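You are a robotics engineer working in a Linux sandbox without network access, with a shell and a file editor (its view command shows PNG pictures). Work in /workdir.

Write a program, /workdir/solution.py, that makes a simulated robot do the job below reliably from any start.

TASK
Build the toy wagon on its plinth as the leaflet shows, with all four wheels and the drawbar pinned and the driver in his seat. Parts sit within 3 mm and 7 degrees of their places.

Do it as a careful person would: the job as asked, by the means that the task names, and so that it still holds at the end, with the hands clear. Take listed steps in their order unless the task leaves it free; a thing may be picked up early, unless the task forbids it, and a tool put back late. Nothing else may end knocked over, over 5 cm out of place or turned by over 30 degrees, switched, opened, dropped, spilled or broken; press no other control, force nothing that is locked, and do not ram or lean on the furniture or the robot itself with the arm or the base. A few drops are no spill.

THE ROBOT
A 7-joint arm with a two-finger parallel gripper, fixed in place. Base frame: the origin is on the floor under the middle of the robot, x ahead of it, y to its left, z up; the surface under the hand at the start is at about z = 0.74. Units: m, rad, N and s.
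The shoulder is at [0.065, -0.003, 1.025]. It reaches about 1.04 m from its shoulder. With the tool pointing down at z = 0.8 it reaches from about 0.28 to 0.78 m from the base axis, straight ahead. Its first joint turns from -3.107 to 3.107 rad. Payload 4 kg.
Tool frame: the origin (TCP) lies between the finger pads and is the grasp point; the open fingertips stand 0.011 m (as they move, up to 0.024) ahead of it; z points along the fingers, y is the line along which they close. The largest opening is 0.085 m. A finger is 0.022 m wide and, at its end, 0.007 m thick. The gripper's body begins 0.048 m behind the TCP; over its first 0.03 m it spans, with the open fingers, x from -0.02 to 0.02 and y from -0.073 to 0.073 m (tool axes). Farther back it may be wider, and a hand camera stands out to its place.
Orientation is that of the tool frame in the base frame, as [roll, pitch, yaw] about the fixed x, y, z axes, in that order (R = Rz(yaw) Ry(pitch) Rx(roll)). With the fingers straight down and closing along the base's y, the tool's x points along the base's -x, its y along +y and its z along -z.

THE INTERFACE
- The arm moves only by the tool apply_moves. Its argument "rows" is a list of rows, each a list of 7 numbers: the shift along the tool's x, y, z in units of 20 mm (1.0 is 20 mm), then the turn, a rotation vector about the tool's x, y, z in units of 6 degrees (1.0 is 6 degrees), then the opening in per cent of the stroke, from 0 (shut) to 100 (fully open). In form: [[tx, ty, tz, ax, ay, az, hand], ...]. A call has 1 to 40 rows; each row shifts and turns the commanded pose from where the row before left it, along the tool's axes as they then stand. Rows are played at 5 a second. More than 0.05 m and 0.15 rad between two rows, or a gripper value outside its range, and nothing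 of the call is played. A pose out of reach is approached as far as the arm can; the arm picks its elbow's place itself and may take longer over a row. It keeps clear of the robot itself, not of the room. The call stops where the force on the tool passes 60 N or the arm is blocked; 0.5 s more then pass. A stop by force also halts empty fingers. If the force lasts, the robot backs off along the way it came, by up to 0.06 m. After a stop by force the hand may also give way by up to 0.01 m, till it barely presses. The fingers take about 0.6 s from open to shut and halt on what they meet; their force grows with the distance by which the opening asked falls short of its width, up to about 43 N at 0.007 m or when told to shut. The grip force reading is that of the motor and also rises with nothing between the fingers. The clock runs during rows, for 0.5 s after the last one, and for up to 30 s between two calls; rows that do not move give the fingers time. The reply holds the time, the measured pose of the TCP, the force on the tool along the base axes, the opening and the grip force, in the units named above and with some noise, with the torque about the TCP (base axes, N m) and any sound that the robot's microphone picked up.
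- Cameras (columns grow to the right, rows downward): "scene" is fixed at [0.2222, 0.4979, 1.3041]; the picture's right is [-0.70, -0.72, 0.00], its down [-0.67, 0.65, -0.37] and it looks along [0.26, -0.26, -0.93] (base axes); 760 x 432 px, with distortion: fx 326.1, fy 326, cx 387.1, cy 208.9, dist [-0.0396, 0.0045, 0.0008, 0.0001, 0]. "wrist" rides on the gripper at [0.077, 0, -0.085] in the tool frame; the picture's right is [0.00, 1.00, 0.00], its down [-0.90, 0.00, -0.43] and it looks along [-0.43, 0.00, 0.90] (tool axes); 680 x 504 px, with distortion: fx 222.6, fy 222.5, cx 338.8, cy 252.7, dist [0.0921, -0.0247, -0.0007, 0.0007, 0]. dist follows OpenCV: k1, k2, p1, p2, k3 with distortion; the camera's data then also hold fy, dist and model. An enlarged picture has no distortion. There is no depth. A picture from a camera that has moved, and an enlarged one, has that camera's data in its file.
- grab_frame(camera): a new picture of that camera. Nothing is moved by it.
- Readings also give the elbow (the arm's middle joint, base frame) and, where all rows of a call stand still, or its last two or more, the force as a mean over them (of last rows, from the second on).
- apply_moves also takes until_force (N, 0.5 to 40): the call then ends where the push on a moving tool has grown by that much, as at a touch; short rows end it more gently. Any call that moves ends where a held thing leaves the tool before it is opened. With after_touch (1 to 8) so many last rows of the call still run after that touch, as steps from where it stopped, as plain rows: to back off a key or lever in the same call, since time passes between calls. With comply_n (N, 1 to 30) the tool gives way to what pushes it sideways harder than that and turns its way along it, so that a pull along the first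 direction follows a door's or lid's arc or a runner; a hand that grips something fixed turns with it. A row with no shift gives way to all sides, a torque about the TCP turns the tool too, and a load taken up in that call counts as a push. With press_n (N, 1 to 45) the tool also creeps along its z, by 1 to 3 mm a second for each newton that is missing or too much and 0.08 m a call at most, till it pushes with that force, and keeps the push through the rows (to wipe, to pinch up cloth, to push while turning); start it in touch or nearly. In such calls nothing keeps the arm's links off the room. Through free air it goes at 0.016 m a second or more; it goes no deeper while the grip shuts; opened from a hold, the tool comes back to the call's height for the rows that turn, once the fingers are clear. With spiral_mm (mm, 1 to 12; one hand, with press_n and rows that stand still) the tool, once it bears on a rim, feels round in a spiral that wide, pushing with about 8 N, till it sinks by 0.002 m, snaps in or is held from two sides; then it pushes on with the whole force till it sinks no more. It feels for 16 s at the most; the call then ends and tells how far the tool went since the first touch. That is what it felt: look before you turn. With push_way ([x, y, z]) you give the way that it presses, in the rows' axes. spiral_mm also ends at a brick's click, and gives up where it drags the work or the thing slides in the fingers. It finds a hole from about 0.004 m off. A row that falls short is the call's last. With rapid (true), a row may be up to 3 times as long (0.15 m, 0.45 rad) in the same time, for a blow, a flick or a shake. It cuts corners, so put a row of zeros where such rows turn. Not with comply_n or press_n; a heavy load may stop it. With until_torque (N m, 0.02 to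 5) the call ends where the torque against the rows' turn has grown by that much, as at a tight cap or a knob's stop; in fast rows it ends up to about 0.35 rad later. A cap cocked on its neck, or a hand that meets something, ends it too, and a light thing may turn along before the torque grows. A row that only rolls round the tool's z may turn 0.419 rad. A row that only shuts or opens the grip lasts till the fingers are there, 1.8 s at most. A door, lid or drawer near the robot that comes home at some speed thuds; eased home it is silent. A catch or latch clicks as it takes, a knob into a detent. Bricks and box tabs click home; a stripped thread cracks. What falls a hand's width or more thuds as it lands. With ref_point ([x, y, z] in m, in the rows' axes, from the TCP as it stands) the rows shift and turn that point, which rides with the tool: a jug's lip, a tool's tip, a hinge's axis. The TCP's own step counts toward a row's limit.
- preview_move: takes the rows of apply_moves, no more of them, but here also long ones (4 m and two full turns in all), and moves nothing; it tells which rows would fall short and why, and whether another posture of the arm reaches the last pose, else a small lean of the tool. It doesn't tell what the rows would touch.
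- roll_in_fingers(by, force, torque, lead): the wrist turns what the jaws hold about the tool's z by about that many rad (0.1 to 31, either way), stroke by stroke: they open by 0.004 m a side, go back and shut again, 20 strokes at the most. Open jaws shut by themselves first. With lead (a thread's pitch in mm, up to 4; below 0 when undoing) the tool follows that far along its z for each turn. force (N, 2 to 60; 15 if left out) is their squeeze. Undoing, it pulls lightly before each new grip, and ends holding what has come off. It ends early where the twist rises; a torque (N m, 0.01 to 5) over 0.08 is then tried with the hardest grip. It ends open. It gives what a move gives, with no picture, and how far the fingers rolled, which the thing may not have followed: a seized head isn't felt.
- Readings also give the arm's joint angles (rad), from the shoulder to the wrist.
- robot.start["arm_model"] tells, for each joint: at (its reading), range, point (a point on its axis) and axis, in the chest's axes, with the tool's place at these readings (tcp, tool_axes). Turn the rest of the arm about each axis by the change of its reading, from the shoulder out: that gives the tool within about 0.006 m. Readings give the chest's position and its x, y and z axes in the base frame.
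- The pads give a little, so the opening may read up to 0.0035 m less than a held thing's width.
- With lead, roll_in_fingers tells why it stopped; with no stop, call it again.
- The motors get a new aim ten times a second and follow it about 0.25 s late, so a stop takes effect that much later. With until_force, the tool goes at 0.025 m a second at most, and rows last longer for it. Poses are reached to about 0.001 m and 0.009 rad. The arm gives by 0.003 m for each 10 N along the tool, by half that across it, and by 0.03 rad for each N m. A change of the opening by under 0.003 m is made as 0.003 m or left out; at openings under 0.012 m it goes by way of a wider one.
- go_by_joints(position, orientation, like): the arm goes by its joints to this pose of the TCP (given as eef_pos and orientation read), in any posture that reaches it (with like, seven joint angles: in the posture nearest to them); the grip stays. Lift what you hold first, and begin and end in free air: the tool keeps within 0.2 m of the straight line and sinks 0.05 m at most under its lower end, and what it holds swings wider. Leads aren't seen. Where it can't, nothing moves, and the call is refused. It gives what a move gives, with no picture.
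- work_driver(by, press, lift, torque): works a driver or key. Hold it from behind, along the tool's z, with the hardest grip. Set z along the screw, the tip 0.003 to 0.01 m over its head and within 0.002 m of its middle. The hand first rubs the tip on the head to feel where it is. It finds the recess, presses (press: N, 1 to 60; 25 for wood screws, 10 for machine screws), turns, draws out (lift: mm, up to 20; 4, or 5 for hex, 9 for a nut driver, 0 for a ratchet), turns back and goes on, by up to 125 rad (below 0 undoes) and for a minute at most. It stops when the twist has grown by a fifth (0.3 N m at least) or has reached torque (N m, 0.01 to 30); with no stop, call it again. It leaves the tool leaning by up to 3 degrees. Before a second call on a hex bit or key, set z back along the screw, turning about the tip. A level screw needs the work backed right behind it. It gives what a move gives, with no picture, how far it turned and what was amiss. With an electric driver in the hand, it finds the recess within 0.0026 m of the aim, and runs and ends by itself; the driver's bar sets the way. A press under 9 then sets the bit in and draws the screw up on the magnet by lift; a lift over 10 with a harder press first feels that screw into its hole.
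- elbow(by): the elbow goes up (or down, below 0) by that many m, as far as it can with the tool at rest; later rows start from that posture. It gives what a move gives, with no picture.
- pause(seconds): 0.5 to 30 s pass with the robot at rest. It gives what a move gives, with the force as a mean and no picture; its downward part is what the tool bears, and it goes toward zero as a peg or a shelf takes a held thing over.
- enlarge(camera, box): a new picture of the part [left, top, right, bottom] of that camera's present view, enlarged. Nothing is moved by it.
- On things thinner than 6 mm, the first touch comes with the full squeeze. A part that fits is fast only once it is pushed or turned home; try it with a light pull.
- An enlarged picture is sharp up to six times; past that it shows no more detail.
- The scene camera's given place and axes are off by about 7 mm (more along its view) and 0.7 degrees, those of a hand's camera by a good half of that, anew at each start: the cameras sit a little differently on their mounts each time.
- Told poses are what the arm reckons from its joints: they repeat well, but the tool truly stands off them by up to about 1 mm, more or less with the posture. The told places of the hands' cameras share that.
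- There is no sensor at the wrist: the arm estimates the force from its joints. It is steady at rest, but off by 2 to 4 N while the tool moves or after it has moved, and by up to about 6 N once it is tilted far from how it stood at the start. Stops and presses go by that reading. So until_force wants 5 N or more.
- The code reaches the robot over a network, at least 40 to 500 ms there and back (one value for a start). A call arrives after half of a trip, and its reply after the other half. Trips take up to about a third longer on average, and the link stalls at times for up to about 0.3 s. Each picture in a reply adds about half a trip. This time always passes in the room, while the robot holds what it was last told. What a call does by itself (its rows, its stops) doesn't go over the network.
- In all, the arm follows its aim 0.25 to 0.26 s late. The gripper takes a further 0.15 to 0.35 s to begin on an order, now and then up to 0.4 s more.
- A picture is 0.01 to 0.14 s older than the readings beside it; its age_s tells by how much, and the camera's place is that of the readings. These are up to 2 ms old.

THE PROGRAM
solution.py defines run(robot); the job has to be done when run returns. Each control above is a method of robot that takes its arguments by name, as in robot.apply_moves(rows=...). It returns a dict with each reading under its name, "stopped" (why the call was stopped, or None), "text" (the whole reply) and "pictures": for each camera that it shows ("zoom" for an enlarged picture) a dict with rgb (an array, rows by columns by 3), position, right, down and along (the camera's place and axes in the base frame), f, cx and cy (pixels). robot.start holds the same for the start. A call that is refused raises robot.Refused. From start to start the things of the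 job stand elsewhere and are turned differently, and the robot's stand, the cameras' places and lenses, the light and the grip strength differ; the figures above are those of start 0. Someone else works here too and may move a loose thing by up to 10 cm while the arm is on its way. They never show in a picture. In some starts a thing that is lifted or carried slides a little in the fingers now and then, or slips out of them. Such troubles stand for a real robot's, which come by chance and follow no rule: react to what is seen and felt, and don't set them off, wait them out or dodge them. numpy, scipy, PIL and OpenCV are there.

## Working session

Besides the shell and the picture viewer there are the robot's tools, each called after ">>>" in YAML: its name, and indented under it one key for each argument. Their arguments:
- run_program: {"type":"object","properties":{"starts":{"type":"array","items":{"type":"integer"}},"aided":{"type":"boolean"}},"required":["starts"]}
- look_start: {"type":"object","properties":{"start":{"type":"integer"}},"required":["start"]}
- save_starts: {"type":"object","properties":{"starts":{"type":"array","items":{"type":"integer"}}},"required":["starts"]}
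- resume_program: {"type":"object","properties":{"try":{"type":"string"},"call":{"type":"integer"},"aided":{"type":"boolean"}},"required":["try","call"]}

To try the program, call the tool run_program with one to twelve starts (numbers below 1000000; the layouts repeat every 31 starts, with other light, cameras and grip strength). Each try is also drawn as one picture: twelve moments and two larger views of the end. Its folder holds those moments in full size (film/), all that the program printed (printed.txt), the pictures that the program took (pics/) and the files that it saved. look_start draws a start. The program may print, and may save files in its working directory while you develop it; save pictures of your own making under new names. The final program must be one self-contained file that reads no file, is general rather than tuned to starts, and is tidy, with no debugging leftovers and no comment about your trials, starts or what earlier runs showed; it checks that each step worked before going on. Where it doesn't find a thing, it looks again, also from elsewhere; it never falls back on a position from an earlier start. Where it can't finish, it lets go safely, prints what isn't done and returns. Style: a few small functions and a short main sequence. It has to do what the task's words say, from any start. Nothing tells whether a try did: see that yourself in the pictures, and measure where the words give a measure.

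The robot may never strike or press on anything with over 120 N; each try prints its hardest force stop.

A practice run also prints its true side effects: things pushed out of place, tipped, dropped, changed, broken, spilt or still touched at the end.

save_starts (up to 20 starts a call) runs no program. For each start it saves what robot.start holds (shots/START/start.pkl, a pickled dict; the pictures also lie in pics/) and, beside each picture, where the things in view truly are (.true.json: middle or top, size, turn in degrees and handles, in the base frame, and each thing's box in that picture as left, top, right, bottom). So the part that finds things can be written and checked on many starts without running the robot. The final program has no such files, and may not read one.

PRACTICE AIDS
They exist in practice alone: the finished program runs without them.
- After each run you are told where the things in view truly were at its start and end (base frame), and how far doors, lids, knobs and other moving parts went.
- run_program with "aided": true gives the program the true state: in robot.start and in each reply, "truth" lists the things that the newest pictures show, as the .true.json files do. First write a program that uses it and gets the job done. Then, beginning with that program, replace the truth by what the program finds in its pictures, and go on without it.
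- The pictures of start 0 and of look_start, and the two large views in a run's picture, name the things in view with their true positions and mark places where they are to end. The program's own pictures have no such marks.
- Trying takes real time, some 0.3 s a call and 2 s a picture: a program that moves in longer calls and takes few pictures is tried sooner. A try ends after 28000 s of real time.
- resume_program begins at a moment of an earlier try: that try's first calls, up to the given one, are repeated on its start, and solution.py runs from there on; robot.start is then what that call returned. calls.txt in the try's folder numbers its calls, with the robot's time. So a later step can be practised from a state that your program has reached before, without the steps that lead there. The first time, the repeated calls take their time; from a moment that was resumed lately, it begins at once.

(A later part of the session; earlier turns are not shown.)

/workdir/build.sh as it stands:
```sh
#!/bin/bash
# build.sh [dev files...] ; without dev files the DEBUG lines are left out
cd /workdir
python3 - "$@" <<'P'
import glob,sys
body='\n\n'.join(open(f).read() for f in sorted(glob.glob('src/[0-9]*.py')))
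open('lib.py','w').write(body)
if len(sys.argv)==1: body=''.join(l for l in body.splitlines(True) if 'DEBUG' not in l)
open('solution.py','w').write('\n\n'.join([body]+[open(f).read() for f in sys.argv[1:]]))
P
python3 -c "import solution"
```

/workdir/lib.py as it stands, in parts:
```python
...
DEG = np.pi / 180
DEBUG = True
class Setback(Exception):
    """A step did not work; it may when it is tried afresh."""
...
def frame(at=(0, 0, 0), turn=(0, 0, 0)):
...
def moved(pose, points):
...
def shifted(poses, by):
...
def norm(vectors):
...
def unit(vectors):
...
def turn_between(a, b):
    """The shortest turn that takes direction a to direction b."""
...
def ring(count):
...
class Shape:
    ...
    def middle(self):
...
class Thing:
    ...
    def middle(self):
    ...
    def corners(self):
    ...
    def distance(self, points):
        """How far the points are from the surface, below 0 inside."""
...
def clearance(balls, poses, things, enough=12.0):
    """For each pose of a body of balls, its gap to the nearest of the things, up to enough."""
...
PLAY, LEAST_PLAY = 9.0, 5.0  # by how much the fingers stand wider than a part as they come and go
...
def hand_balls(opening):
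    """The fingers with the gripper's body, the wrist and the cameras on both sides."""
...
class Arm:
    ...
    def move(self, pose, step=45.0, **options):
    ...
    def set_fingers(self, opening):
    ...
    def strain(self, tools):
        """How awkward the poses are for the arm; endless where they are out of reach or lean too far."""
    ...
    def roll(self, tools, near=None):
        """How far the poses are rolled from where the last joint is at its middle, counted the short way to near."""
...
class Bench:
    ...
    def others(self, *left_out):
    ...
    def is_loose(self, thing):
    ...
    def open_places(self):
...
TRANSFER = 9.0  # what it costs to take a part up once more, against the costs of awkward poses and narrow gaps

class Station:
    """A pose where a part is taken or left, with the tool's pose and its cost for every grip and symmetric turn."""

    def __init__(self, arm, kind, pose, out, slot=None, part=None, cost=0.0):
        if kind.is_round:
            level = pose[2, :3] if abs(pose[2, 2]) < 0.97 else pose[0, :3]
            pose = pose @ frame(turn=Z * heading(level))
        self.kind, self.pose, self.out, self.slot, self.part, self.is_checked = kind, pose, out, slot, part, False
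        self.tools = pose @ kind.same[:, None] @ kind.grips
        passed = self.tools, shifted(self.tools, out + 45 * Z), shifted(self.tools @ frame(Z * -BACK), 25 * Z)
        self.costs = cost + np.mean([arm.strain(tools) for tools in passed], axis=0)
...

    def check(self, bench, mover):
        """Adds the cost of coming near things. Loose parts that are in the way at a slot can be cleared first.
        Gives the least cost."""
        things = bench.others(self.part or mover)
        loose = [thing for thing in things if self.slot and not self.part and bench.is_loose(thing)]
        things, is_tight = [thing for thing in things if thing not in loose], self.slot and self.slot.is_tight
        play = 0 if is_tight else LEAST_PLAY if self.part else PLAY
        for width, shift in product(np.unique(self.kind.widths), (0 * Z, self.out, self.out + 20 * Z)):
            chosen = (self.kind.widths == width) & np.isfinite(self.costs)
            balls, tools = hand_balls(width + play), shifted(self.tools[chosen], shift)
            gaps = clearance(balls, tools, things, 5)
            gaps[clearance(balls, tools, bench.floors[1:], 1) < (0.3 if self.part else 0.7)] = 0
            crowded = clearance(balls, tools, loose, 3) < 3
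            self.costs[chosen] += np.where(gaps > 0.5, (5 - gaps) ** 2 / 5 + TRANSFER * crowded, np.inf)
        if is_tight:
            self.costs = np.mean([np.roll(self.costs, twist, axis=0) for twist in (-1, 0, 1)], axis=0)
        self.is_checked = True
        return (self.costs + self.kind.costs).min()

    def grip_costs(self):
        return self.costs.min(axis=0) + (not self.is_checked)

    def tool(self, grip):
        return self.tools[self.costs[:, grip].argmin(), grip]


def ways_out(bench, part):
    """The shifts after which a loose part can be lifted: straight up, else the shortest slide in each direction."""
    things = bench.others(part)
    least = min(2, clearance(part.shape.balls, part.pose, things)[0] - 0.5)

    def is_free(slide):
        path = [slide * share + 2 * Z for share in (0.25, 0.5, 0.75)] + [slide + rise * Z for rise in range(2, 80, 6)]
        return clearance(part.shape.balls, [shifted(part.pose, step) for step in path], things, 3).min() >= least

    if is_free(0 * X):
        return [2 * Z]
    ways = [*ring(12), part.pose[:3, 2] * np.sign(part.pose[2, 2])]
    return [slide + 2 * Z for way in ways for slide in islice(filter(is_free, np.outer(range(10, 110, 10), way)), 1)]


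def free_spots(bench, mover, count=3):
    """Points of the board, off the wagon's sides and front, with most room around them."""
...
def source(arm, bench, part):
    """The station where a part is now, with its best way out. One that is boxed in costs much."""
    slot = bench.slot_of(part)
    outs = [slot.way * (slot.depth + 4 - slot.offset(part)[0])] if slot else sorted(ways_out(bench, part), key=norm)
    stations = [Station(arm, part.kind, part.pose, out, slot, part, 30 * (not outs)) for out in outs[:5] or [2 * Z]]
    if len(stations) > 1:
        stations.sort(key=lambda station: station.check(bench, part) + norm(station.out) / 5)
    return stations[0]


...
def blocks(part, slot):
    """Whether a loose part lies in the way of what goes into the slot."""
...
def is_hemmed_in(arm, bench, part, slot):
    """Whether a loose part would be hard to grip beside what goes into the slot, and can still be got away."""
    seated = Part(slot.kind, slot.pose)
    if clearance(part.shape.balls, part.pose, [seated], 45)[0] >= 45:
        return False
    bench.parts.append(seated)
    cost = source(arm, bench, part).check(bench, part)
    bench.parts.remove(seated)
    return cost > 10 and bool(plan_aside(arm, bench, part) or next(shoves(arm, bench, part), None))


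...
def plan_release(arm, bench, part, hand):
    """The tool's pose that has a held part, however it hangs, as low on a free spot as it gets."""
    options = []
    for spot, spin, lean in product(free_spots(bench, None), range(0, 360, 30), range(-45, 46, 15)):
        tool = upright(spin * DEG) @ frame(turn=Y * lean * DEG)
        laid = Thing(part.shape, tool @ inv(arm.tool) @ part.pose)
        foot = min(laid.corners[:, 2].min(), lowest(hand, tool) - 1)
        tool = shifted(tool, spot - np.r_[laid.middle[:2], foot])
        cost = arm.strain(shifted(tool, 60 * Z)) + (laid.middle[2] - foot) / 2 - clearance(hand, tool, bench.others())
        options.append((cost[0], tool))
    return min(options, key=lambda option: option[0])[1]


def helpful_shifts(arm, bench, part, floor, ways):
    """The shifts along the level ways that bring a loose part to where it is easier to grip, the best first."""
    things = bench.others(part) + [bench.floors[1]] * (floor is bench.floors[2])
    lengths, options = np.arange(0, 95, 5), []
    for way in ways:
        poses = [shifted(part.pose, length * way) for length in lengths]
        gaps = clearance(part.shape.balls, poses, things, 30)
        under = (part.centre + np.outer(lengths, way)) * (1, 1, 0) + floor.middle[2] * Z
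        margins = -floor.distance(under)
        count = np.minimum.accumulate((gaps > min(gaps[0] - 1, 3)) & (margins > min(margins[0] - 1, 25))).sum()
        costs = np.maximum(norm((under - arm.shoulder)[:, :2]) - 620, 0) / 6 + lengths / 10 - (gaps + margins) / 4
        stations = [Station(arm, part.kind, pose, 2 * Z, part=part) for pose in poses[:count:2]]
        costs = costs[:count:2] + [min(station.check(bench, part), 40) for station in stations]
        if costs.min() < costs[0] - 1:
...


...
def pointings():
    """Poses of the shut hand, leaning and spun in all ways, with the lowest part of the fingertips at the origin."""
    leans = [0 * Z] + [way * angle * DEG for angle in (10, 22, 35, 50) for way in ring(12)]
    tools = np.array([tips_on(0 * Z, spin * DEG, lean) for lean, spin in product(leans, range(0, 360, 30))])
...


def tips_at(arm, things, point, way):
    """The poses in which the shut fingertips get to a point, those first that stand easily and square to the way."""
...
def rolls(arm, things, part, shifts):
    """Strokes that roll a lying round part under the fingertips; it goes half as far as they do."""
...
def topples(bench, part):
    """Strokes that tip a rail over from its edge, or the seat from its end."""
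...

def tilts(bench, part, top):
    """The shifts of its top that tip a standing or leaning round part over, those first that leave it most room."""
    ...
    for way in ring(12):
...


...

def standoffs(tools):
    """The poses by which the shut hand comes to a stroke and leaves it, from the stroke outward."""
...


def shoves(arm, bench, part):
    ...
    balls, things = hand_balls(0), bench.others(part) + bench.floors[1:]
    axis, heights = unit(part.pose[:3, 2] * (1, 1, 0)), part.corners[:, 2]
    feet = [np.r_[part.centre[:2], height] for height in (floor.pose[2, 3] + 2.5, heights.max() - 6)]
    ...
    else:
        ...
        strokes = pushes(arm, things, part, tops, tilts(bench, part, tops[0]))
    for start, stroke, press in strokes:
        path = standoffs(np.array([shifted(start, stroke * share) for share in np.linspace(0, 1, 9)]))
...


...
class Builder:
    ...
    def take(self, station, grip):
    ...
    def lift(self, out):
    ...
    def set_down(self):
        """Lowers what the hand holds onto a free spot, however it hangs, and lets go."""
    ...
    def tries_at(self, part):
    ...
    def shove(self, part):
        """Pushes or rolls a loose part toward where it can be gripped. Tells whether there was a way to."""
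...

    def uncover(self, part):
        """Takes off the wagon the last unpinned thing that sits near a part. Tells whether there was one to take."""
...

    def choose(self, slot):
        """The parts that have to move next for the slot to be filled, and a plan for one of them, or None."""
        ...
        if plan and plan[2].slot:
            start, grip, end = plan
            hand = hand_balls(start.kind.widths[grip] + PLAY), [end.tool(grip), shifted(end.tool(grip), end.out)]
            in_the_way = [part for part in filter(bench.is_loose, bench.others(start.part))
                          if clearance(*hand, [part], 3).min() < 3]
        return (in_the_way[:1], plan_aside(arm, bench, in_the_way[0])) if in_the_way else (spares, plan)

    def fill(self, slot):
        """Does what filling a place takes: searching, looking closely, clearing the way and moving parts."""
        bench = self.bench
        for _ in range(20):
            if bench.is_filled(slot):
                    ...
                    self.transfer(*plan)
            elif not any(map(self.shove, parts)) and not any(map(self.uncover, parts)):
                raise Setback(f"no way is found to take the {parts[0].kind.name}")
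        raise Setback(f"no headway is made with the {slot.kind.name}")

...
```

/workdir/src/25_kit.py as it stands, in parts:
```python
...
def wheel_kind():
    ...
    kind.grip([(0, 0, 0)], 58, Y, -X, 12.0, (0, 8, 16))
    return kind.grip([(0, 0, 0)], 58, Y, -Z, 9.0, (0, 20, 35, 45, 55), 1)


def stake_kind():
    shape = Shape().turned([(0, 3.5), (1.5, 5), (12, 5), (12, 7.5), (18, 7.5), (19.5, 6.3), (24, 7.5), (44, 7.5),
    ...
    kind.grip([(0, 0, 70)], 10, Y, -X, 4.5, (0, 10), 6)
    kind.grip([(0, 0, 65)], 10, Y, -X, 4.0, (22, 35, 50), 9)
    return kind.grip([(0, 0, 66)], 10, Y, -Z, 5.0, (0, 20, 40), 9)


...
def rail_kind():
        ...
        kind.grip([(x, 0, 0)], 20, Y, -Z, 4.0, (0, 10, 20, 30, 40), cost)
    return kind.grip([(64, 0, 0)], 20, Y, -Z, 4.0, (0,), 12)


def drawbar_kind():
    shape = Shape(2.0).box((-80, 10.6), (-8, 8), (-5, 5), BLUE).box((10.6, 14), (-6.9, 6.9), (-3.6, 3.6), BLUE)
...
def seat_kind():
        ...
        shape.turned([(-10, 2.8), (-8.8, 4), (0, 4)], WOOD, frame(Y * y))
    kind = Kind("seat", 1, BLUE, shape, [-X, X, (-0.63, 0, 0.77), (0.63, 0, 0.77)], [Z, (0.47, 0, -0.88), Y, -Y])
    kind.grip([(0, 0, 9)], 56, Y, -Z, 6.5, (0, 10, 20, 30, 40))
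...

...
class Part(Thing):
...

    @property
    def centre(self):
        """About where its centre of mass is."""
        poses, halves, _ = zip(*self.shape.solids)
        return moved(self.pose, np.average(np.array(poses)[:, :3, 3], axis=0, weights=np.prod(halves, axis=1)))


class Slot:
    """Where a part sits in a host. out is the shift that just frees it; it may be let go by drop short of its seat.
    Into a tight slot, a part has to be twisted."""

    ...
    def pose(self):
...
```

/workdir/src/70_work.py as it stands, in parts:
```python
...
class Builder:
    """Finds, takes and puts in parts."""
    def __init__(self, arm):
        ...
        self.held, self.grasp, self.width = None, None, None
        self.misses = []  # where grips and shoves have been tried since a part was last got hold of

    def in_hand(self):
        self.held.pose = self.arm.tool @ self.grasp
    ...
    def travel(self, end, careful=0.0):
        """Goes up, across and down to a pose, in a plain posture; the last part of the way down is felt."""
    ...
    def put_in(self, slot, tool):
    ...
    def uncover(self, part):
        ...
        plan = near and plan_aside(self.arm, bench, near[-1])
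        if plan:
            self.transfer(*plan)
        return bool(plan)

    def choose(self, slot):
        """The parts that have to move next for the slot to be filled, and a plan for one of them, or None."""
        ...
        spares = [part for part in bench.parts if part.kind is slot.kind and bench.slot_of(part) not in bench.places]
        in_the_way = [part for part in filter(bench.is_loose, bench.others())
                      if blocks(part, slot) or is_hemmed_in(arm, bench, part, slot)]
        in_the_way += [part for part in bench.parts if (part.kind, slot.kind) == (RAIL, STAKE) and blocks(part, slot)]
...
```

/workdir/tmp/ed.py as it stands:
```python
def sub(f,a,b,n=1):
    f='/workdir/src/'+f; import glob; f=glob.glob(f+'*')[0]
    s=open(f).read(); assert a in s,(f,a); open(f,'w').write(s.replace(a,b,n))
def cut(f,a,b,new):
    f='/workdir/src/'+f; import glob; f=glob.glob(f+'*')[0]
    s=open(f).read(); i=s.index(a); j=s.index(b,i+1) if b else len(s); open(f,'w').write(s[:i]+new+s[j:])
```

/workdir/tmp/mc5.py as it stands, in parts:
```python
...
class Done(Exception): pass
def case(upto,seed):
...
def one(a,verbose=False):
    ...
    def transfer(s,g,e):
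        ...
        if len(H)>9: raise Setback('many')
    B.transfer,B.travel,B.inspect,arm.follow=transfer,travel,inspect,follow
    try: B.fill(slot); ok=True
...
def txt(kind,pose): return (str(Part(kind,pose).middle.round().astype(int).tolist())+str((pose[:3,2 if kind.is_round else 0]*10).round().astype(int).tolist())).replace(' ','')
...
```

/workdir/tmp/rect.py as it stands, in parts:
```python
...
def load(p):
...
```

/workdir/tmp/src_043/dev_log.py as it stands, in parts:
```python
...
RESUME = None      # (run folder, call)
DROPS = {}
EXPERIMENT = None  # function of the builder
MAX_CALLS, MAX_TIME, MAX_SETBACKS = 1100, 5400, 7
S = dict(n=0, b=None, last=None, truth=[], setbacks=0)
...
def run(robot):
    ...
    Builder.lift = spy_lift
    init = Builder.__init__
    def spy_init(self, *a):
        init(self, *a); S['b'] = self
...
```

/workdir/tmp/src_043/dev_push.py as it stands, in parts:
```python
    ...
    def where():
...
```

```bash
cd /workdir/tmp && export OMP_NUM_THREADS=1 && (python3 mc5.py 7 "[80]" v | grep -v -E "STEP|route" | cut -c1-120 | head -24) ; python3 mc5.py 13 "[78]" v | grep -v -E "STEP|route" | cut -c1-120 | head
```

```text
CASE 80 [-55,81,-58][9,-4,1]
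Shove linchpin [-55.  81. -58.] [-22.  11.  -0.] [ 0.2  -0.74 -0.64]
  -> [-71.  77. -58.] [0.99 0.1  0.14] [0.6]
Shove linchpin [-71.  77. -58.] [21.  2.  0.] [ 0.2  -0.74 -0.64]
  -> [-71.  77. -58.] [0.99 0.1  0.14] [0.]
Shove linchpin [-71.  77. -58.] [21.  2.  0.] [ 0.2  -0.74 -0.64]
  -> [-71.  77. -58.] [0.99 0.1  0.14] [0.]
Shove linchpin [-71.  77. -58.] [21.  2.  0.] [ 0.2  -0.74 -0.64]
  -> [-71.  77. -58.] [0.99 0.1  0.14] [0.]
Shove linchpin [-71.  77. -58.] [21.  2.  0.] [ 0.2  -0.74 -0.64]
  -> [-71.  77. -58.] [0.99 0.1  0.14] [0.]
Shove linchpin [-71.  77. -58.] [21.  2.  0.] [ 0.2  -0.74 -0.64]
  -> [-70.  77. -58.] [0.99 0.1  0.14] [0.]
Shove linchpin [-70.  77. -58.] [21.  2.  0.] [ 0.2  -0.74 -0.64]
  -> [-70.  77. -58.] [0.99 0.1  0.14] [0.]
Shove linchpin [-70.  77. -58.] [21.  2.  0.] [ 0.2  -0.74 -0.64]
  -> [-70.  77. -58.] [0.99 0.1  0.14] [0.]
Shove linchpin [-70.  77. -58.] [21.  2.  0.] [ 0.2  -0.74 -0.64]
  -> [-70.  77. -58.] [0.99 0.1  0.14] [0.]
Shove linchpin [-70.  77. -58.] [21.  2.  0.] [ 0.2  -0.74 -0.64]
  -> [-70.  77. -58.] [0.99 0.1  0.14] [0.]
(80, 'ssssssssss', False)
CASE 78 [100,-55,-32][-4,3,9]
Shove stake [100. -55. -32.] [26. -7.  0.] [ 0.54  0.54 -0.64]
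  -> [100. -55. -32.] [-0.38  0.31  0.87] [0.]
Shove stake [100. -55. -32.] [23.  6.  0.] [ 0.54  0.54 -0.64]
  -> [101. -51. -40.] [-0.53  0.18  0.83] [0.9]
u stake 5 0.7 [ 0.  0. 16.] [ 0.17 -0.04 -0.98] [  5. 300. -57.]
u stake 5 0.3 [ 0.  0. 16.] [ 0.17  0.   -0.98] [  5. 300. -57.]
(78, 'ssuu', False)
```

```bash
cd /workdir && export OMP_NUM_THREADS=1 && python3 - <<'P'
import sys; sys.path.insert(0,'tmp')
from ed import *
cut('60',"    for start, stroke, press in strokes:",None,'''    cut_short = []
    for start, stroke, press in strokes:
        path = standoffs(np.array([shifted(start, stroke * share) for share in np.linspace(0, 1, 9)]))
        if clearance(balls, path[:, 0], things, 2).min() > 1 and clearance(balls, path[1:, 0], [part], 3).min() > 2:
            is_free = (clearance(balls, path, things, 2).reshape(len(path), -1) > 1) & (arm.strain(path) < 12)
            count = np.minimum.accumulate(is_free.all(axis=0)).sum()
            if count > 1 and clearance(balls, path[0, :count - 1], [part]).min() < press - 2:
                if count == 9:
                    yield start, stroke, press
                else:
                    cut_short.append((start, stroke * (count - 1) / 8, press))
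    yield from sorted((plan for plan in cut_short if norm(plan[1]) > 14), key=lambda plan: -norm(plan[1]))
''')
P
./build.sh; cd tmp; timeout 575 python3 mc5.py 3,8,14 60
```

```text
3 wheel t:57 st:2 :1 10s
  FAIL 0 
8 drawbar t:58 :2 8s
  FAIL 0 
14 side rail t:42 st:6 r:1 sssst:1 ut:1 sssuuust:1 uust:1 usst:1 sst:1 88s
  FAIL 5 16:[34,-82,-58][9,-4,0]suuu 19:[39,49,-15][7,0,7]uuuu 39:[8,83,-41][7,6,-2]uuu 54:[43,-49,-11][7,0,7]uuuu 55:[62,49,-6][10,0,0]uuuu
```

```bash
cd /workdir && export OMP_NUM_THREADS=1 && python3 - <<'P'
import sys; sys.path.insert(0,'tmp')
from ed import *
sub('25',"""    return kind.grip([(64, 0, 0)], 20, Y, -Z, 4.0, (0,), 12)
""","""    kind.grip([(64, 0, 0)], 20, Y, -Z, 4.0, (0,), 12)
    kind.grip([(x, 10, 0) for x in (0, 30, 52, 62)], 10.2, Z, -Y, 7.0, (0,), 12)
    return kind.grip([(61, 10, 0)], 10.2, Z, unit(-X - Y), 11.0, (0, 22, 45), 12)
""")
sub('60',"""    ways = [*ring(12), part.pose[:3, 2] * np.sign(part.pose[2, 2])]
""","""    axis = part.pose[:3, np.ptp(part.shape.corners, axis=0).argmax()]
    ways = [*ring(12), *np.maximum([axis, -axis], (-1, -1, 0))]
""")
cut('60',"    def check(","    def grip_costs",'''    def check(self, bench, mover):
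        """Adds the cost of coming near things. Loose parts that are in the way at a slot can be cleared first."""
        things = bench.others(self.part or mover)
        loose = [thing for thing in things if self.slot and not self.part and bench.is_loose(thing)]
        things, is_tight = [thing for thing in things if thing not in loose], self.slot and self.slot.is_tight
        play = 0 if is_tight else LEAST_PLAY if self.part else PLAY
        for width, shift in product(np.unique(self.kind.widths), (0 * Z, self.out, self.out + 20 * Z)):
            chosen = (self.kind.widths == width) & np.isfinite(self.costs)
            balls, tools = hand_balls(width + play), shifted(self.tools[chosen], shift)
            gaps = clearance(balls, tools, things, 5)
            gaps[clearance(balls, tools, bench.floors[1:], 1) < (0.3 if self.part else 0.7)] = 0
            crowded = clearance(balls, tools, loose, 3) < 3
            self.costs[chosen] += np.where(gaps > 0.5, (5 - gaps) ** 2 / 5 + TRANSFER * crowded, np.inf)
        if is_tight:
            self.costs = np.mean([np.roll(self.costs, twist, axis=0) for twist in (-1, 0, 1)], axis=0)
        self.is_checked = True

    def best_grip(self, bench):
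        """The least cost of taking the part here, and the grip that has it."""
        if not self.is_checked:
            self.check(bench, None)
        costs = self.grip_costs() + self.kind.costs
        return costs.min(), costs.argmin()

''')
sub('60',"station.check(bench, part) + norm(station.out) / 5","station.best_grip(bench)[0] + norm(station.out) / 5")
sub('60',"cost = source(arm, bench, part).check(bench, part)","cost, _ = source(arm, bench, part).best_grip(bench)")
sub('60',"min(station.check(bench, part), 40)","min(station.best_grip(bench)[0], 40)")
sub('70',"""    def uncover(self, part):""",'''    def fish_out(self, part):
        """Takes a hemmed-in part by any grip at all and sets it down in the open. Tells whether there was a grip."""
        start, things = source(self.arm, self.bench, part), self.bench.others(part)
        cost, grip = start.best_grip(self.bench)
        if cost > 100 or self.tries_at(part) > 1 or clearance(part.shape.balls, part.pose, things, 20)[0] == 20:
            return False
        self.misses.append(part.middle)
        self.take(start, grip)
        self.lift(start.out)
        self.set_down()
        return True

    def uncover(self, part):''')
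sub('70',"""            elif not any(map(self.shove, parts)) and not any(map(self.uncover, parts)):""","""            elif not any(remedy(part) for remedy in (self.fish_out, self.shove, self.uncover) for part in parts):""")
P
./build.sh; cd tmp; python3 - <<'P'
s=open('mc5.py').read()
s=s.replace("    B.transfer,B.travel","""    def take(s,g):
        H.append('f')
        if verbose: print('f',g,s.best_grip(b),s.out.round())
        if not s.slot and not ways_out(b,p): H.append('B'); raise Setback('boxed')
        raise Done
    B.take=take; B.transfer,B.travel""")
open('mc5.py','w').write(s)
P
python3 mc5.py 14 "[16,19,39,54,55]"; timeout 500 python3 mc5.py 15,16,17 60
```

```text
14 side rail f:2 st:1 sssf:1 40s
  FAIL 1 16:[34,-82,-58][9,-4,0]suuu
15 side rail t:33 f:8 sst:2 sf:2 sr:2 sust:1 sussf:1 ssuuuuf:1 sssssut:1 ut:1 sssut:1 sut:1 Sut:1 198s
  FAIL 5 9:[32,-2,5][10,2,0]SsSssSSsss 12:[-6,78,-58][10,0,0]ssusuu 39:[190,35,-70][-10,-2,0]uuu 43:[130,53,-63][4,-9,-1]uuu 54:[6,49,-27][9,0,4]susuuuu
16 seat t:44 st:8 uusssst:1 sf:1 sssst:1 ssssst:1 sst:1 149s
  FAIL 3 20:[-1,-112,-50][-1,9,5]uuu 26:[-8,-115,-50][8,-3,5]sssuuu 57:[10,125,-50][-2,-9,5]uuu
17 driver t:52 st:2 sssuusst:1 ssuut:1 sssst:1 ssst:1 87s
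  FAIL 2 6:[-21,0,25][0,-6,-8]sssrB 22:[-1,-1,26][-2,6,8]ssrB
```

```bash
cd /workdir && export OMP_NUM_THREADS=1 && python3 - <<'P'
import sys; sys.path.insert(0,'tmp')
from ed import *
sub('25',"[-X, X, (-0.63, 0, 0.77), (0.63, 0, 0.77)], [Z, (0.47, 0, -0.88), Y, -Y])","[-X, X, (-0.63, 0, 0.77), (0.63, 0, 0.77), (0.47, 0, -0.88)], [Z, Y, -Y])")
P
./build.sh; cd tmp; (python3 mc5.py 15 "[12]" v | grep -v -E "STEP|route" | cut -c1-120 | head -9) & python3 mc5.py 14 "[16]" v | grep -v -E "STEP|route" | cut -c1-120 | head -4; wait
```

```text
CASE 16 [27,-87,-58][9,-4,0]
Shove side rail [ 27. -87. -58.] [45. -0.  0.] [ 0.54  0.54 -0.64]
  -> [ 34. -82. -58.] [-0. -0.  1.] [2.5]
u stake 6 0.0 [ 0.  0. 16.] [ 0.  0. -1.] [  5. 300. -57.]
CASE 12 [12,80,-26][8,0,5]
Shove side rail [ 12.  80. -26.] [-53.  14.   0.] [ 0.17 -0.04 -0.98]
  -> [  1.  84. -29.] [ 0.49 -0.   -0.87] [0.8]
Shove side rail [  1.  84. -29.] [-14.  -4.   0.] [ 0.15 -0.55 -0.82]
  -> [ -2.  79. -32.] [ 0.44 -0.02 -0.9 ] [0.8]
u side rail 7 0.1 [ 0.  0. 16.] [ 0.17  0.   -0.98] [-170.    90.   -57.9]
Shove side rail [ -2.  79. -32.] [-15.   0.   0.] [ 0.26  0.26 -0.93]
  -> [ -6.  78. -58.] [-0. -0. -1.] [0.8]
u stake 6 0.0 [ 0.  0. 16.] [ 0.  0. -1.] [-40. 300. -57.]
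```

```bash
cd /workdir && export OMP_NUM_THREADS=1 && python3 - <<'P'
import sys; sys.path.insert(0,'tmp')
from ed import *
sub('60',"""

class Station:""","""COMPASS = moved(frame(turn=Z * -7.5 * DEG), ring(24))


class Station:""")
sub('60',"ways = [*ring(12), *np","ways = [*COMPASS[::2], *np")
sub('60',"for angle in (10, 22, 35, 50) for way in ring(12)]","for angle in (10, 22, 35, 50) for way in COMPASS[::2]]")
cut('60',"def tilts(","def standoffs(",'''def swings(bench, part):
    """Points near a long part's ends with the shifts by which they are free to swing about the other end, those
    first that lead into the open, away from the board's rear edge, and that tip a standing part over."""
    options, things = [], bench.others(part)
    for share, way in product((0.4, -0.4, 0.75, -0.75), COMPASS[::2]):
        point, pivot = part.middle + share * part.half_axis, part.middle - np.sign(share) * part.half_axis
        turns = [turn_between(unit(point - pivot), unit(point + step * way - pivot)) for step in range(0, 21, 5)]
        gaps = clearance(part.shape.balls, [frame(pivot, turn) @ shifted(part.pose, -pivot) for turn in turns], things)
        rooms = np.min([thing.distance([point, point + 25 * way]) for thing in things], axis=0)
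        if gaps.min() > min(gaps[0], 2) - 2.5 and norm(np.cross(way, unit(part.half_axis))) > 0.7:
            options.append((rooms[1] - rooms[0] - 5 * way[0] + 20 * (point[2] > pivot[2] + 20), point, 22 * way))
    return [(point - 2 * Z, shift) for merit, point, shift in sorted(options, key=lambda one: -one[0]) if merit > 5]


def pushes(arm, things, part, aims):
    """Strokes that push a part; each aim is a point for the fingertips and a shift."""
    for aside, (point, shift) in product((0, 6, -6), aims):
        way = unit(shift)
        track = point - np.outer(range(70, -1, -1), way)
        behind = track[np.maximum(part.distance(track), 2).argmin()]
        for tool in tips_at(arm, things, behind + aside * np.cross(Z, way), way):
            backs = np.array([shifted(tool, -way * back) for back in range(46, -16, -2)])
            is_near = clearance(hand_balls(0), backs, [part], 3) < 3
            if is_near.argmax():
                yield backs[is_near.argmax() - 1], shift + 4 * way, 0.0


''')
cut('60',"    axis, heights = unit(","    cut_short = []",'''    axis = unit(part.pose[:3, 2] * (1, 1, 0))
    feet = [np.r_[part.centre[:2], height] for height in (floor.pose[2, 3] + 2.5, part.corners[:, 2].max() - 6)]
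    if part.kind.is_round and abs(part.pose[2, 2]) < 0.5:
        aside, along = (helpful_shifts(arm, bench, part, floor, (way, -way)) for way in (np.cross(Z, axis), axis))
        strokes = chain(rolls(arm, things, part, aside), pushes(arm, things, part, product(feet, along)))
    else:
        is_tall = part.kind.is_round and abs(unit(part.half_axis)[2]) > 0.5
        slides = [] if is_tall else product(feet, helpful_shifts(arm, bench, part, floor, COMPASS))
        strokes = chain(topples(bench, part) if abs(part.pose[2, 1]) > 0.9 else (),
                        pushes(arm, things, part, chain(slides, swings(bench, part))))
''')
sub('60',"""    axis = part.pose[:3, np.ptp(part.shape.corners, axis=0).argmax()]
    ways = [*COMPASS[::2], *np.maximum([axis, -axis], (-1, -1, 0))]
""","""    ways = [*COMPASS[::2], *np.maximum(np.outer((1, -1), unit(part.half_axis)), (-1, -1, 0))]
""")
sub('25',"""

class Slot:""",'''
    @property
    def half_axis(self):
        """From its middle to an end of its longest extent."""
        extents = np.ptp(self.shape.corners, axis=0)
        return self.pose[:3, extents.argmax()] * extents.max() / 2


class Slot:''')
cut('70',"    def fish_out(","        self.misses.append(part.middle)\n        self.take",'''    def fish_out(self, part):
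        """Takes a part by any grip at all and sets it down on a free spot. Tells whether that could be tried."""
        start = source(self.arm, self.bench, part)
        cost, grip = start.best_grip(self.bench)
        is_in_open = any(norm((spot - part.middle)[:2]) < 30 for spot in free_spots(self.bench, part))
        if is_in_open or not np.isfinite(cost) or self.tries_at(part) > 1:
            return False
''')
cut('70',"                start, grip, end = plan\n                if end.slot is slot and slot.is_tight","        raise Setback(f\"no headway",'''                start, grip, end = plan
                if end.slot is slot and slot.is_tight and slot is not bench.open_places()[0]:
                    raise Setback(f"the {bench.open_places()[0].kind.name} has to go back on first")
                tries = self.tries_at(start.part)
                is_risky = tries % 3 == 2 or (tries == 0 and start.costs[:, grip].min() > 25)
                if not (is_risky and self.make_room(start.part)):
                    self.transfer(*plan)
            elif not any(map(self.fish_out, parts)) and not any(map(self.make_room, parts)):
                raise Setback(f"no way is found to take the {parts[0].kind.name}")
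''')
sub('70',"    def choose(self, slot):",'''    def make_room(self, part):
        """Shoves or uncovers a part that is hard to take; on the deck, a shove comes last. Tells whether it could."""
        remedies = (self.uncover, self.shove) if part.middle[2] > 0 else (self.shove, self.uncover)
        return any(remedy(part) for remedy in remedies)

    def choose(self, slot):''')
P
./build.sh; cd tmp; (nohup python3 mc5.py 7,9,10,13,14,15,16,17,3,8 100 > mc5.out 2>&1 &); sleep 570; cat mc5.out
```

```text
7 linchpin t:81 st:8 sst:4 r:1 89s
  FAIL 6 26:[127,112,-70][0,10,1] 48:[128,79,-70][-1,10,1] 51:[73,-48,-13][-9,1,3]s 52:[125,207,-70][-1,10,1] 80:[-55,81,-58][9,-4,1] 93:[145,-14,-70][4,9,1]
9 linchpin t:82 st:6 ssst:4 ut:3 sssst:3 sst:1 191s
  FAIL 1 77:[-89,-68,-58][6,-8,1]su
10 stake t:84 st:4 sst:1 :1 r:1 80s
  FAIL 9 10:[121,95,-68][2,10,0] 29:[119,61,-59][-9,4,3] 38:[130,21,-68][-2,10,0]s 45:[140,50,-68][-8,6,0]s 52:[13,-55,-45][-9,-3,-4] 56:[153,28,-68][9,-3,0] 61:[92,-29,-56][-2,10,0]s 62:[121,54,-68][-1,-10,0] 73:[-19,-66,-56][9,-5,0]
13 stake t:79 st:6 ssst:1 sssst:1 ssssssssr:1 ussst:1 184s
  FAIL 11 6:[150,49,-68][-10,3,0]uu 8:[123,93,-68][2,10,0]u 39:[140,49,-68][9,-5,0]suu 57:[142,48,-68][-9,4,0]suu 63:[123,52,-61][-9,1,3]uu 77:[-20,64,-56][-9,-4,0]uu 78:[100,-55,-32][-4,3,9]uu 82:[126,36,-68][2,-10,0]suu 85:[-27,-50,-32][-4,1,9]u 93:[159,5,-68][1,10,0]uus 95:[129,27,-68][-2,10,0]usssu
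```

```bash
cd /workdir/tmp && export OMP_NUM_THREADS=1 && cat > q3.py <<'P'
from mc5 import *
for a in sys.argv[1:]:
    upto,seed=map(int,a.split(':')); R={r[0]:r for r in pickle.load(open(f'/workdir/data/mc5_{upto}.pkl','rb'))}
    B,p=case(upto,seed); b=B.bench; K=p.kind; p.pose,key,_=R[seed][3]
    b.parts=[Part(b.places[k].kind,b.places[k].pose) for k in key]+[p]; things=b.others(p)+b.floors[1:]
    print(a,txt(K,p.pose),'outs',len(ways_out(b,p)),'ends',(p.middle+p.half_axis).round(),(p.middle-p.half_axis).round(),'nowayout',Station(B.arm,K,p.pose,0*Z,part=p).best_grip(b))
    for pt,sh in swings(b,p)[:6]: print('    ',pt.round(),sh[:2].round(),len(list(pushes(B.arm,things,p,[(pt,sh)]))),end='')
    print()
P
python3 q3.py 13:85 13:78 10:52 10:73 13:77 7:51 9:77; sleep 400; tail -n +9 mc5.out
```

```text
13:85 [-27,-50,-32][-4,1,9] outs 1 ends [-41. -46.  -1.] [-13. -54. -62.] nowayout (np.float64(inf), np.int64(0))
     [-32. -48. -21.] [ 19. -11.] 0     [-37. -47. -11.] [ 19. -11.] 0     [-32. -48. -21.] [ 11. -19.] 0     [-37. -47. -11.] [ 11. -19.] 0     [-16. -53. -57.] [ 11. -19.] 0     [-32. -48. -21.] [22. -0.] 0
13:78 [100,-55,-32][-4,3,9] outs 1 ends [ 88. -44.  -2.] [112. -65. -62.] nowayout (np.float64(inf), np.int64(0))
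     [ 95. -51. -22.] [ 19. -11.] 0     [ 91. -47. -12.] [ 19. -11.] 2     [ 95. -51. -22.] [22. -0.] 0     [ 95. -51. -22.] [ 11. -19.] 0     [ 91. -47. -12.] [ 11. -19.] 2     [ 91. -47. -12.] [22. -0.] 2
10:52 [13,-55,-45][-9,-3,-4] outs 1 ends [-16. -65. -59.] [ 43. -46. -31.] nowayout (np.float64(inf), np.int64(0))
     [ -9. -62. -58.] [ -0. -22.] 0     [  2. -59. -53.] [-11. -19.] 0     [ -9. -62. -58.] [-11. -19.] 0
10:73 [-19,-66,-56][9,-5,0] outs 6 ends [ 11. -83. -56.] [-49. -50. -56.] nowayout (np.float64(inf), np.int64(0))
     [  3. -79. -58.] [ -0. -22.] 188     [ -7. -73. -58.] [ -0. -22.] 72     [  3. -79. -58.] [-11. -19.] 298     [ -7. -73. -58.] [-11. -19.] 137
13:77 [-20,64,-56][-9,-4,0] outs 6 ends [-51.  50. -56.] [ 12.  77. -56.] nowayout (np.float64(inf), np.int64(0))
     [  4.  74. -58.] [-0. 22.] 56     [ -7.  69. -58.] [-0. 22.] 33     [  4.  74. -58.] [-11.  19.] 157     [ -7.  69. -58.] [-11.  19.] 49     [  4.  74. -58.] [-19.  11.] 181
7:51 [73,-48,-13][-9,1,3] outs 1 ends [ 51. -47.  -5.] [ 94. -49. -21.] nowayout (np.float64(inf), np.int64(0))

9:77 [-89,-68,-58][6,-8,1] outs 9 ends [-74. -86. -54.] [-104.  -51.  -61.] nowayout (np.float64(inf), np.int64(0))
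     [-100.  -55.  -62.] [-22.  -0.] 0     [-95. -61. -61.] [-22.  -0.] 0     [-83. -75. -58.] [-11. -19.] 0     [-83. -75. -58.] [-19. -11.] 0     [-78. -81. -57.] [-11. -19.] 0     [-95. -61. -61.] [-19. -11.] 0
14 side rail t:75 f:16 st:3 sssst:1 sf:1 uuuust:1 sst:1 sssf:1 117s
  FAIL 1 96:[22,48,-15][10,0,3]ssssssssss
15 side rail t:54 f:13 ut:13 uf:5 uuuuust:3 st:2 ssusf:1 sf:1 sssst:1 suuusr:1 Susssf:1 sSsuuuuuf:1 uuuut:1 174s
  FAIL 3 43:[121,48,-65][0,-10,0]uusus 54:[19,48,-16][10,0,3]suuuuu 89:[-19,48,-16][10,0,-3]ssuuuuu
```

```bash
cd /workdir && export OMP_NUM_THREADS=1 && tail -n +13 tmp/mc5.out; python3 - <<'P'
import sys; sys.path.insert(0,'tmp')
from ed import *
cut('60',"        aside, along = (helpful","    else:\n        is_tall",'''        side = np.cross(Z, axis)
        aside, along = (helpful_shifts(arm, bench, part, floor, (way, -way)) for way in (side, axis))
        skewed = [side * (side @ shift) for _, shift in swings(bench, part)[:1]]
        strokes = chain(rolls(arm, things, part, aside), pushes(arm, things, part, product(feet, along)),
                        rolls(arm, things, part, skewed))
''')
sub('25',"""    return kind.grip([(61, 10, 0)], 10.2""","""    kind.grip([(64, 10, 0)], 10.2, Z, -Y, 4.5, (0, 20), 16)
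    return kind.grip([(61, 10, 0)], 10.2""")
sub('25',"""    kind.grip([(0, 0, 65)], 10""","""    kind.grip([(0, 0, 73)], 10, Y, -X, 3.0, (0, 10), 12)
    kind.grip([(0, 0, 65)], 10""")
P
while pgrep -f mc5.py >/dev/null; do sleep 5; done; tail -n +15 tmp/mc5.out; ./build.sh; cd tmp; python3 mc5.py 10 "[10,29,38,45,52,56,61,62,73]"; python3 mc5.py 13 "[6,8,39,57,63,77,78,82,93,95]"
```

```text
17 driver t:88 uut:4 ut:3 sst:3 sssst:1 st:1 83s
  FAIL 0 
3 wheel t:95 st:3 :1 103s
  FAIL 1 61:[-29,-64,-45][0,-5,9]sussssssss
8 drawbar t:97 :3 14s
  FAIL 0 
10 stake sssssssst:2 t:2 st:1 ssst:1 116s
  FAIL 3 10:[117,94,-68][0,10,0]ssssssssss 38:[127,21,-68][-2,10,0]sssssss 61:[92,-29,-56][-2,10,0]s
13 stake sst:3 ssssst:1 ssssuusst:1 t:1 sssussusst:1 154s
  FAIL 3 8:[118,94,-68][0,10,0]ssssssssss 78:[100,-55,-32][-4,3,9]uu 95:[118,78,-68][0,10,0]ssssssssss
```

```bash
cd /workdir && export OMP_NUM_THREADS=1 && sed -n 13,14p tmp/mc5.out; python3 - <<'P'
import sys; sys.path.insert(0,'tmp')
from ed import *
sub('60',"def swings(bench, part):","def swings(things, part):")
sub('60',"""    options, things = [], bench.others(part)
    for share, way""","""    options = []
    for share, way""")
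sub('60',"swings(bench, part)","swings(things, part)",2)
sub('70',"""        \"\"\"Shoves or uncovers a part that is hard to take; on the deck, a shove comes last. Tells whether it could.\"\"\"
        remedies = (self.uncover, self.shove) if part.middle[2] > 0 else (self.shove, self.uncover)
        return any(remedy(part) for remedy in remedies)
""","""        \"\"\"Shoves or uncovers a part that is hard to take. Tells whether there was a way to.\"\"\"
        if part.middle[2] > 0 or self.tries_at(part) > 1:
            return self.uncover(part) or self.shove(part)
        return self.shove(part) or self.uncover(part)
""")
P
./build.sh; cd tmp;  python3 mc5.py 10 "[10,38,61]"; python3 mc5.py 13 "[8,95]"; python3 mc5.py 3 "[61]" v | grep -v -E "STEP|route" | cut -c1-120 | head -12
```

```text
16 seat t:75 st:7 ssst:5 sst:4 uuut:3 sssst:2 uuuut:2 sSt:1 uuuusst:1 227s
  FAIL 0 
10 stake  17s
  FAIL 3 10:[121,95,-68][2,10,0] 38:[130,21,-68][-2,10,0]s 61:[92,-29,-56][-2,10,0]s
13 stake  23s
  FAIL 2 8:[123,93,-68][2,10,0]u 95:[129,27,-68][-2,10,0]usssu
CASE 61 [-10,-58,-41][1,-6,8]
Shove wheel [-10. -58. -41.] [-23.  13.   0.] [ 0.15 -0.09 -0.98]
  -> [-14. -58. -43.] [-0.02 -0.55  0.83] [1.6]
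u wheel 0 1.6 [ -0. -44.  -0.] [ 0.25  0.28 -0.93] [  40. -195.  -32.]
Shove wheel [-14. -58. -43.] [-26.  -0.   0.] [ 0.   -0.17 -0.98]
  -> [-26. -62. -45.] [ 0.02 -0.5   0.87] [1.]
Shove wheel [-26. -62. -45.] [-26.  -0.   0.] [ 0.15 -0.09 -0.98]
  -> [-23. -58. -43.] [-0.02 -0.55  0.83] [2.1]
(61, 'suss', False)
```

```bash
cd /workdir && export OMP_NUM_THREADS=1 && python3 - <<'P'
import sys; sys.path.insert(0,'tmp')
from ed import *
sub('25',"""    return kind.grip([(0, 0, 0)], 58, Y, -Z, 9.0, (0, 20, 35, 45, 55), 1)
""","""    kind.grip([(0, 0, 0)], 58, Y, -Z, 9.0, (0, 20, 35, 45, 55), 1)
    kind.grip([(0, 0, 12)], 22, Y, -Z, 5.0, (0, 12), 16)
    return kind.grip([(29, 0, 0)], 12, Z, -X, 12.0, (0,), 20)
""")
sub('70',"""since a part was last got hold of
""","""since a part was last got hold of
        self.parked = []  # where parts have been left that were taken off the wagon again
""")
sub('70',"""        if plan:
            self.transfer(*plan)
        return bool(plan)
""","""        if plan:
            self.parked.append(Part(plan[2].kind, plan[2].pose).middle)
            self.transfer(*plan)
        return bool(plan)
""")
sub('70',"""        in_the_way = [part for part in filter(bench.is_loose, bench.others())
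                      if blocks(part, slot) or""","""        spares = [part for part in spares if all(norm(part.middle - place) > 25 for place in self.parked)] or spares
        in_the_way = [part for part in filter(bench.is_loose, bench.others())
                      if blocks(part, slot) or""")
s=open('src/dev_log.py').read()
s=s.replace("DROPS = {}\n","DROPS = {}\nNEAR = {}\n")
s=s.replace("    init = Builder.__init__\n","""    put_in = Builder.put_in
    def spy_put_in(self, slot, tool):
        if slot in self.bench.places and rng.random() < NEAR.get(slot.kind.name, 0) and S.setdefault('near', []).count(slot) < 1:
            S['near'].append(slot)
            for _ in range(200):
                p = shifted(tool, slot.way * (slot.depth + 7) + np.r_[rng.normal(size=2) * (20, 28), rng.uniform(0, 25)]) @ frame(turn=rng.normal(size=3) * 0.1)
                if clearance(np.vstack([self.balls(), hand_balls(self.width + 14)]), p, self.bench.others() + self.bench.floors)[0] > 4 and self.arm.strain(p) < 15:
                    self.travel(p); name = self.held.kind.name; self.arm.set_fingers(self.width + 12); self.held = None
                    self.arm.move(shifted(self.arm.tool, 30 * Z), 8)
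                    raise Setback('MADE ' + name)
        put_in(self, slot, tool)
    Builder.put_in = spy_put_in
    init = Builder.__init__
""")
open('src/dev_log.py','w').write(s)
open('src/dev_near.py','w').write("""NEAR = {'linchpin': 0.35, 'wheel': 0.15, 'stake': 0.5, 'side rail': 0.5, 'drawbar': 0.1, 'seat': 0.4, 'driver': 0.4}
MAX_CALLS, MAX_TIME, MAX_SETBACKS = 1900, 9500, 16
""")
P
sed -i 's/        self.misses.append(part.middle)\n        self.take/X/' src/70_work.py; python3 - <<'P'
import sys; sys.path.insert(0,'/workdir/tmp')
from ed import *
sub('70',"        self.misses.append(part.middle)\n        self.take","        if DEBUG: print('Fish', part.kind.name, part.middle.round(), grip, round(cost))\n        self.misses.append(part.middle)\n        self.take")
sub('70',"            self.parked.append(","            if DEBUG: print('Uncover', part.kind.name, part.middle.round(), plan[0].kind.name)\n            self.parked.append(")
P
./build.sh; cd tmp; (python3 t8.py $(seq 0 2 30) > t8a.out &  python3 t8.py $(seq 1 2 29) > t8b.out; wait); cat t8a.out t8b.out | cut -c1-170
```

```text
0 24 12s linchpin g15 [ 56 386] 15>[-130  265] 4; (missing linchpin); (missing driver)
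2 22 9s (missing seat); (missing driver)
4 24 11s (missing linchpin); (missing driver)
6 27 17s (missing seat); (missing driver)
8 24 10s (missing linchpin); (missing driver)
10 24 11s drawbar g15 [-140  -47] 13>[-88   0] 1; (missing seat); (missing driver)
12 24 10s (missing linchpin); (missing driver)
14 25 10s (missing seat); (missing driver)
16 22 13s (missing linchpin); (missing linchpin); SHOVE side rail [  45. -410.] by [-63.  63.] z [ 0.5 -0.3 -0.8] 1s
18 20 8s (missing linchpin); (missing driver)
20 22 10s (missing linchpin); (missing linchpin)
22 24 10s (missing seat); (missing driver)
24 27 12s (missing seat); (missing driver)
26 25 10s (missing seat); (missing driver)
28 19 8s (missing linchpin); (missing linchpin)
30 24 10s SHOVE side rail [ -60. -234.] by [-18.   5.] z [ 0. -0. -1.] 1s; (missing seat); (missing driver)
1 22 10s (missing linchpin); (missing linchpin)
3 24 10s (missing seat); (missing driver)
5 24 9s (missing seat); (missing driver)
7 20 11s (missing linchpin); (missing linchpin); (missing linchpin)
9 24 9s (missing seat); (missing driver)
11 24 10s (missing linchpin); (missing driver)
13 24 10s (missing linchpin); (missing driver)
15 21 10s (missing linchpin); (missing linchpin)
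17 23 10s (missing linchpin); (missing driver)
19 25 12s (missing seat); (missing driver)
21 22 9s (missing seat); (missing driver)
23 25 11s (missing seat); (missing driver)
25 23 9s (missing seat); (missing driver)
27 26 12s (missing linchpin); side rail g21 [ -41 -360] 15>[ 37 -28] 1; (missing driver)
29 24 10s (missing linchpin); (missing driver)
```

```bash
cd /workdir && ./build.sh src/dev_log.py src/dev_near.py
```

```text
(no output)
```

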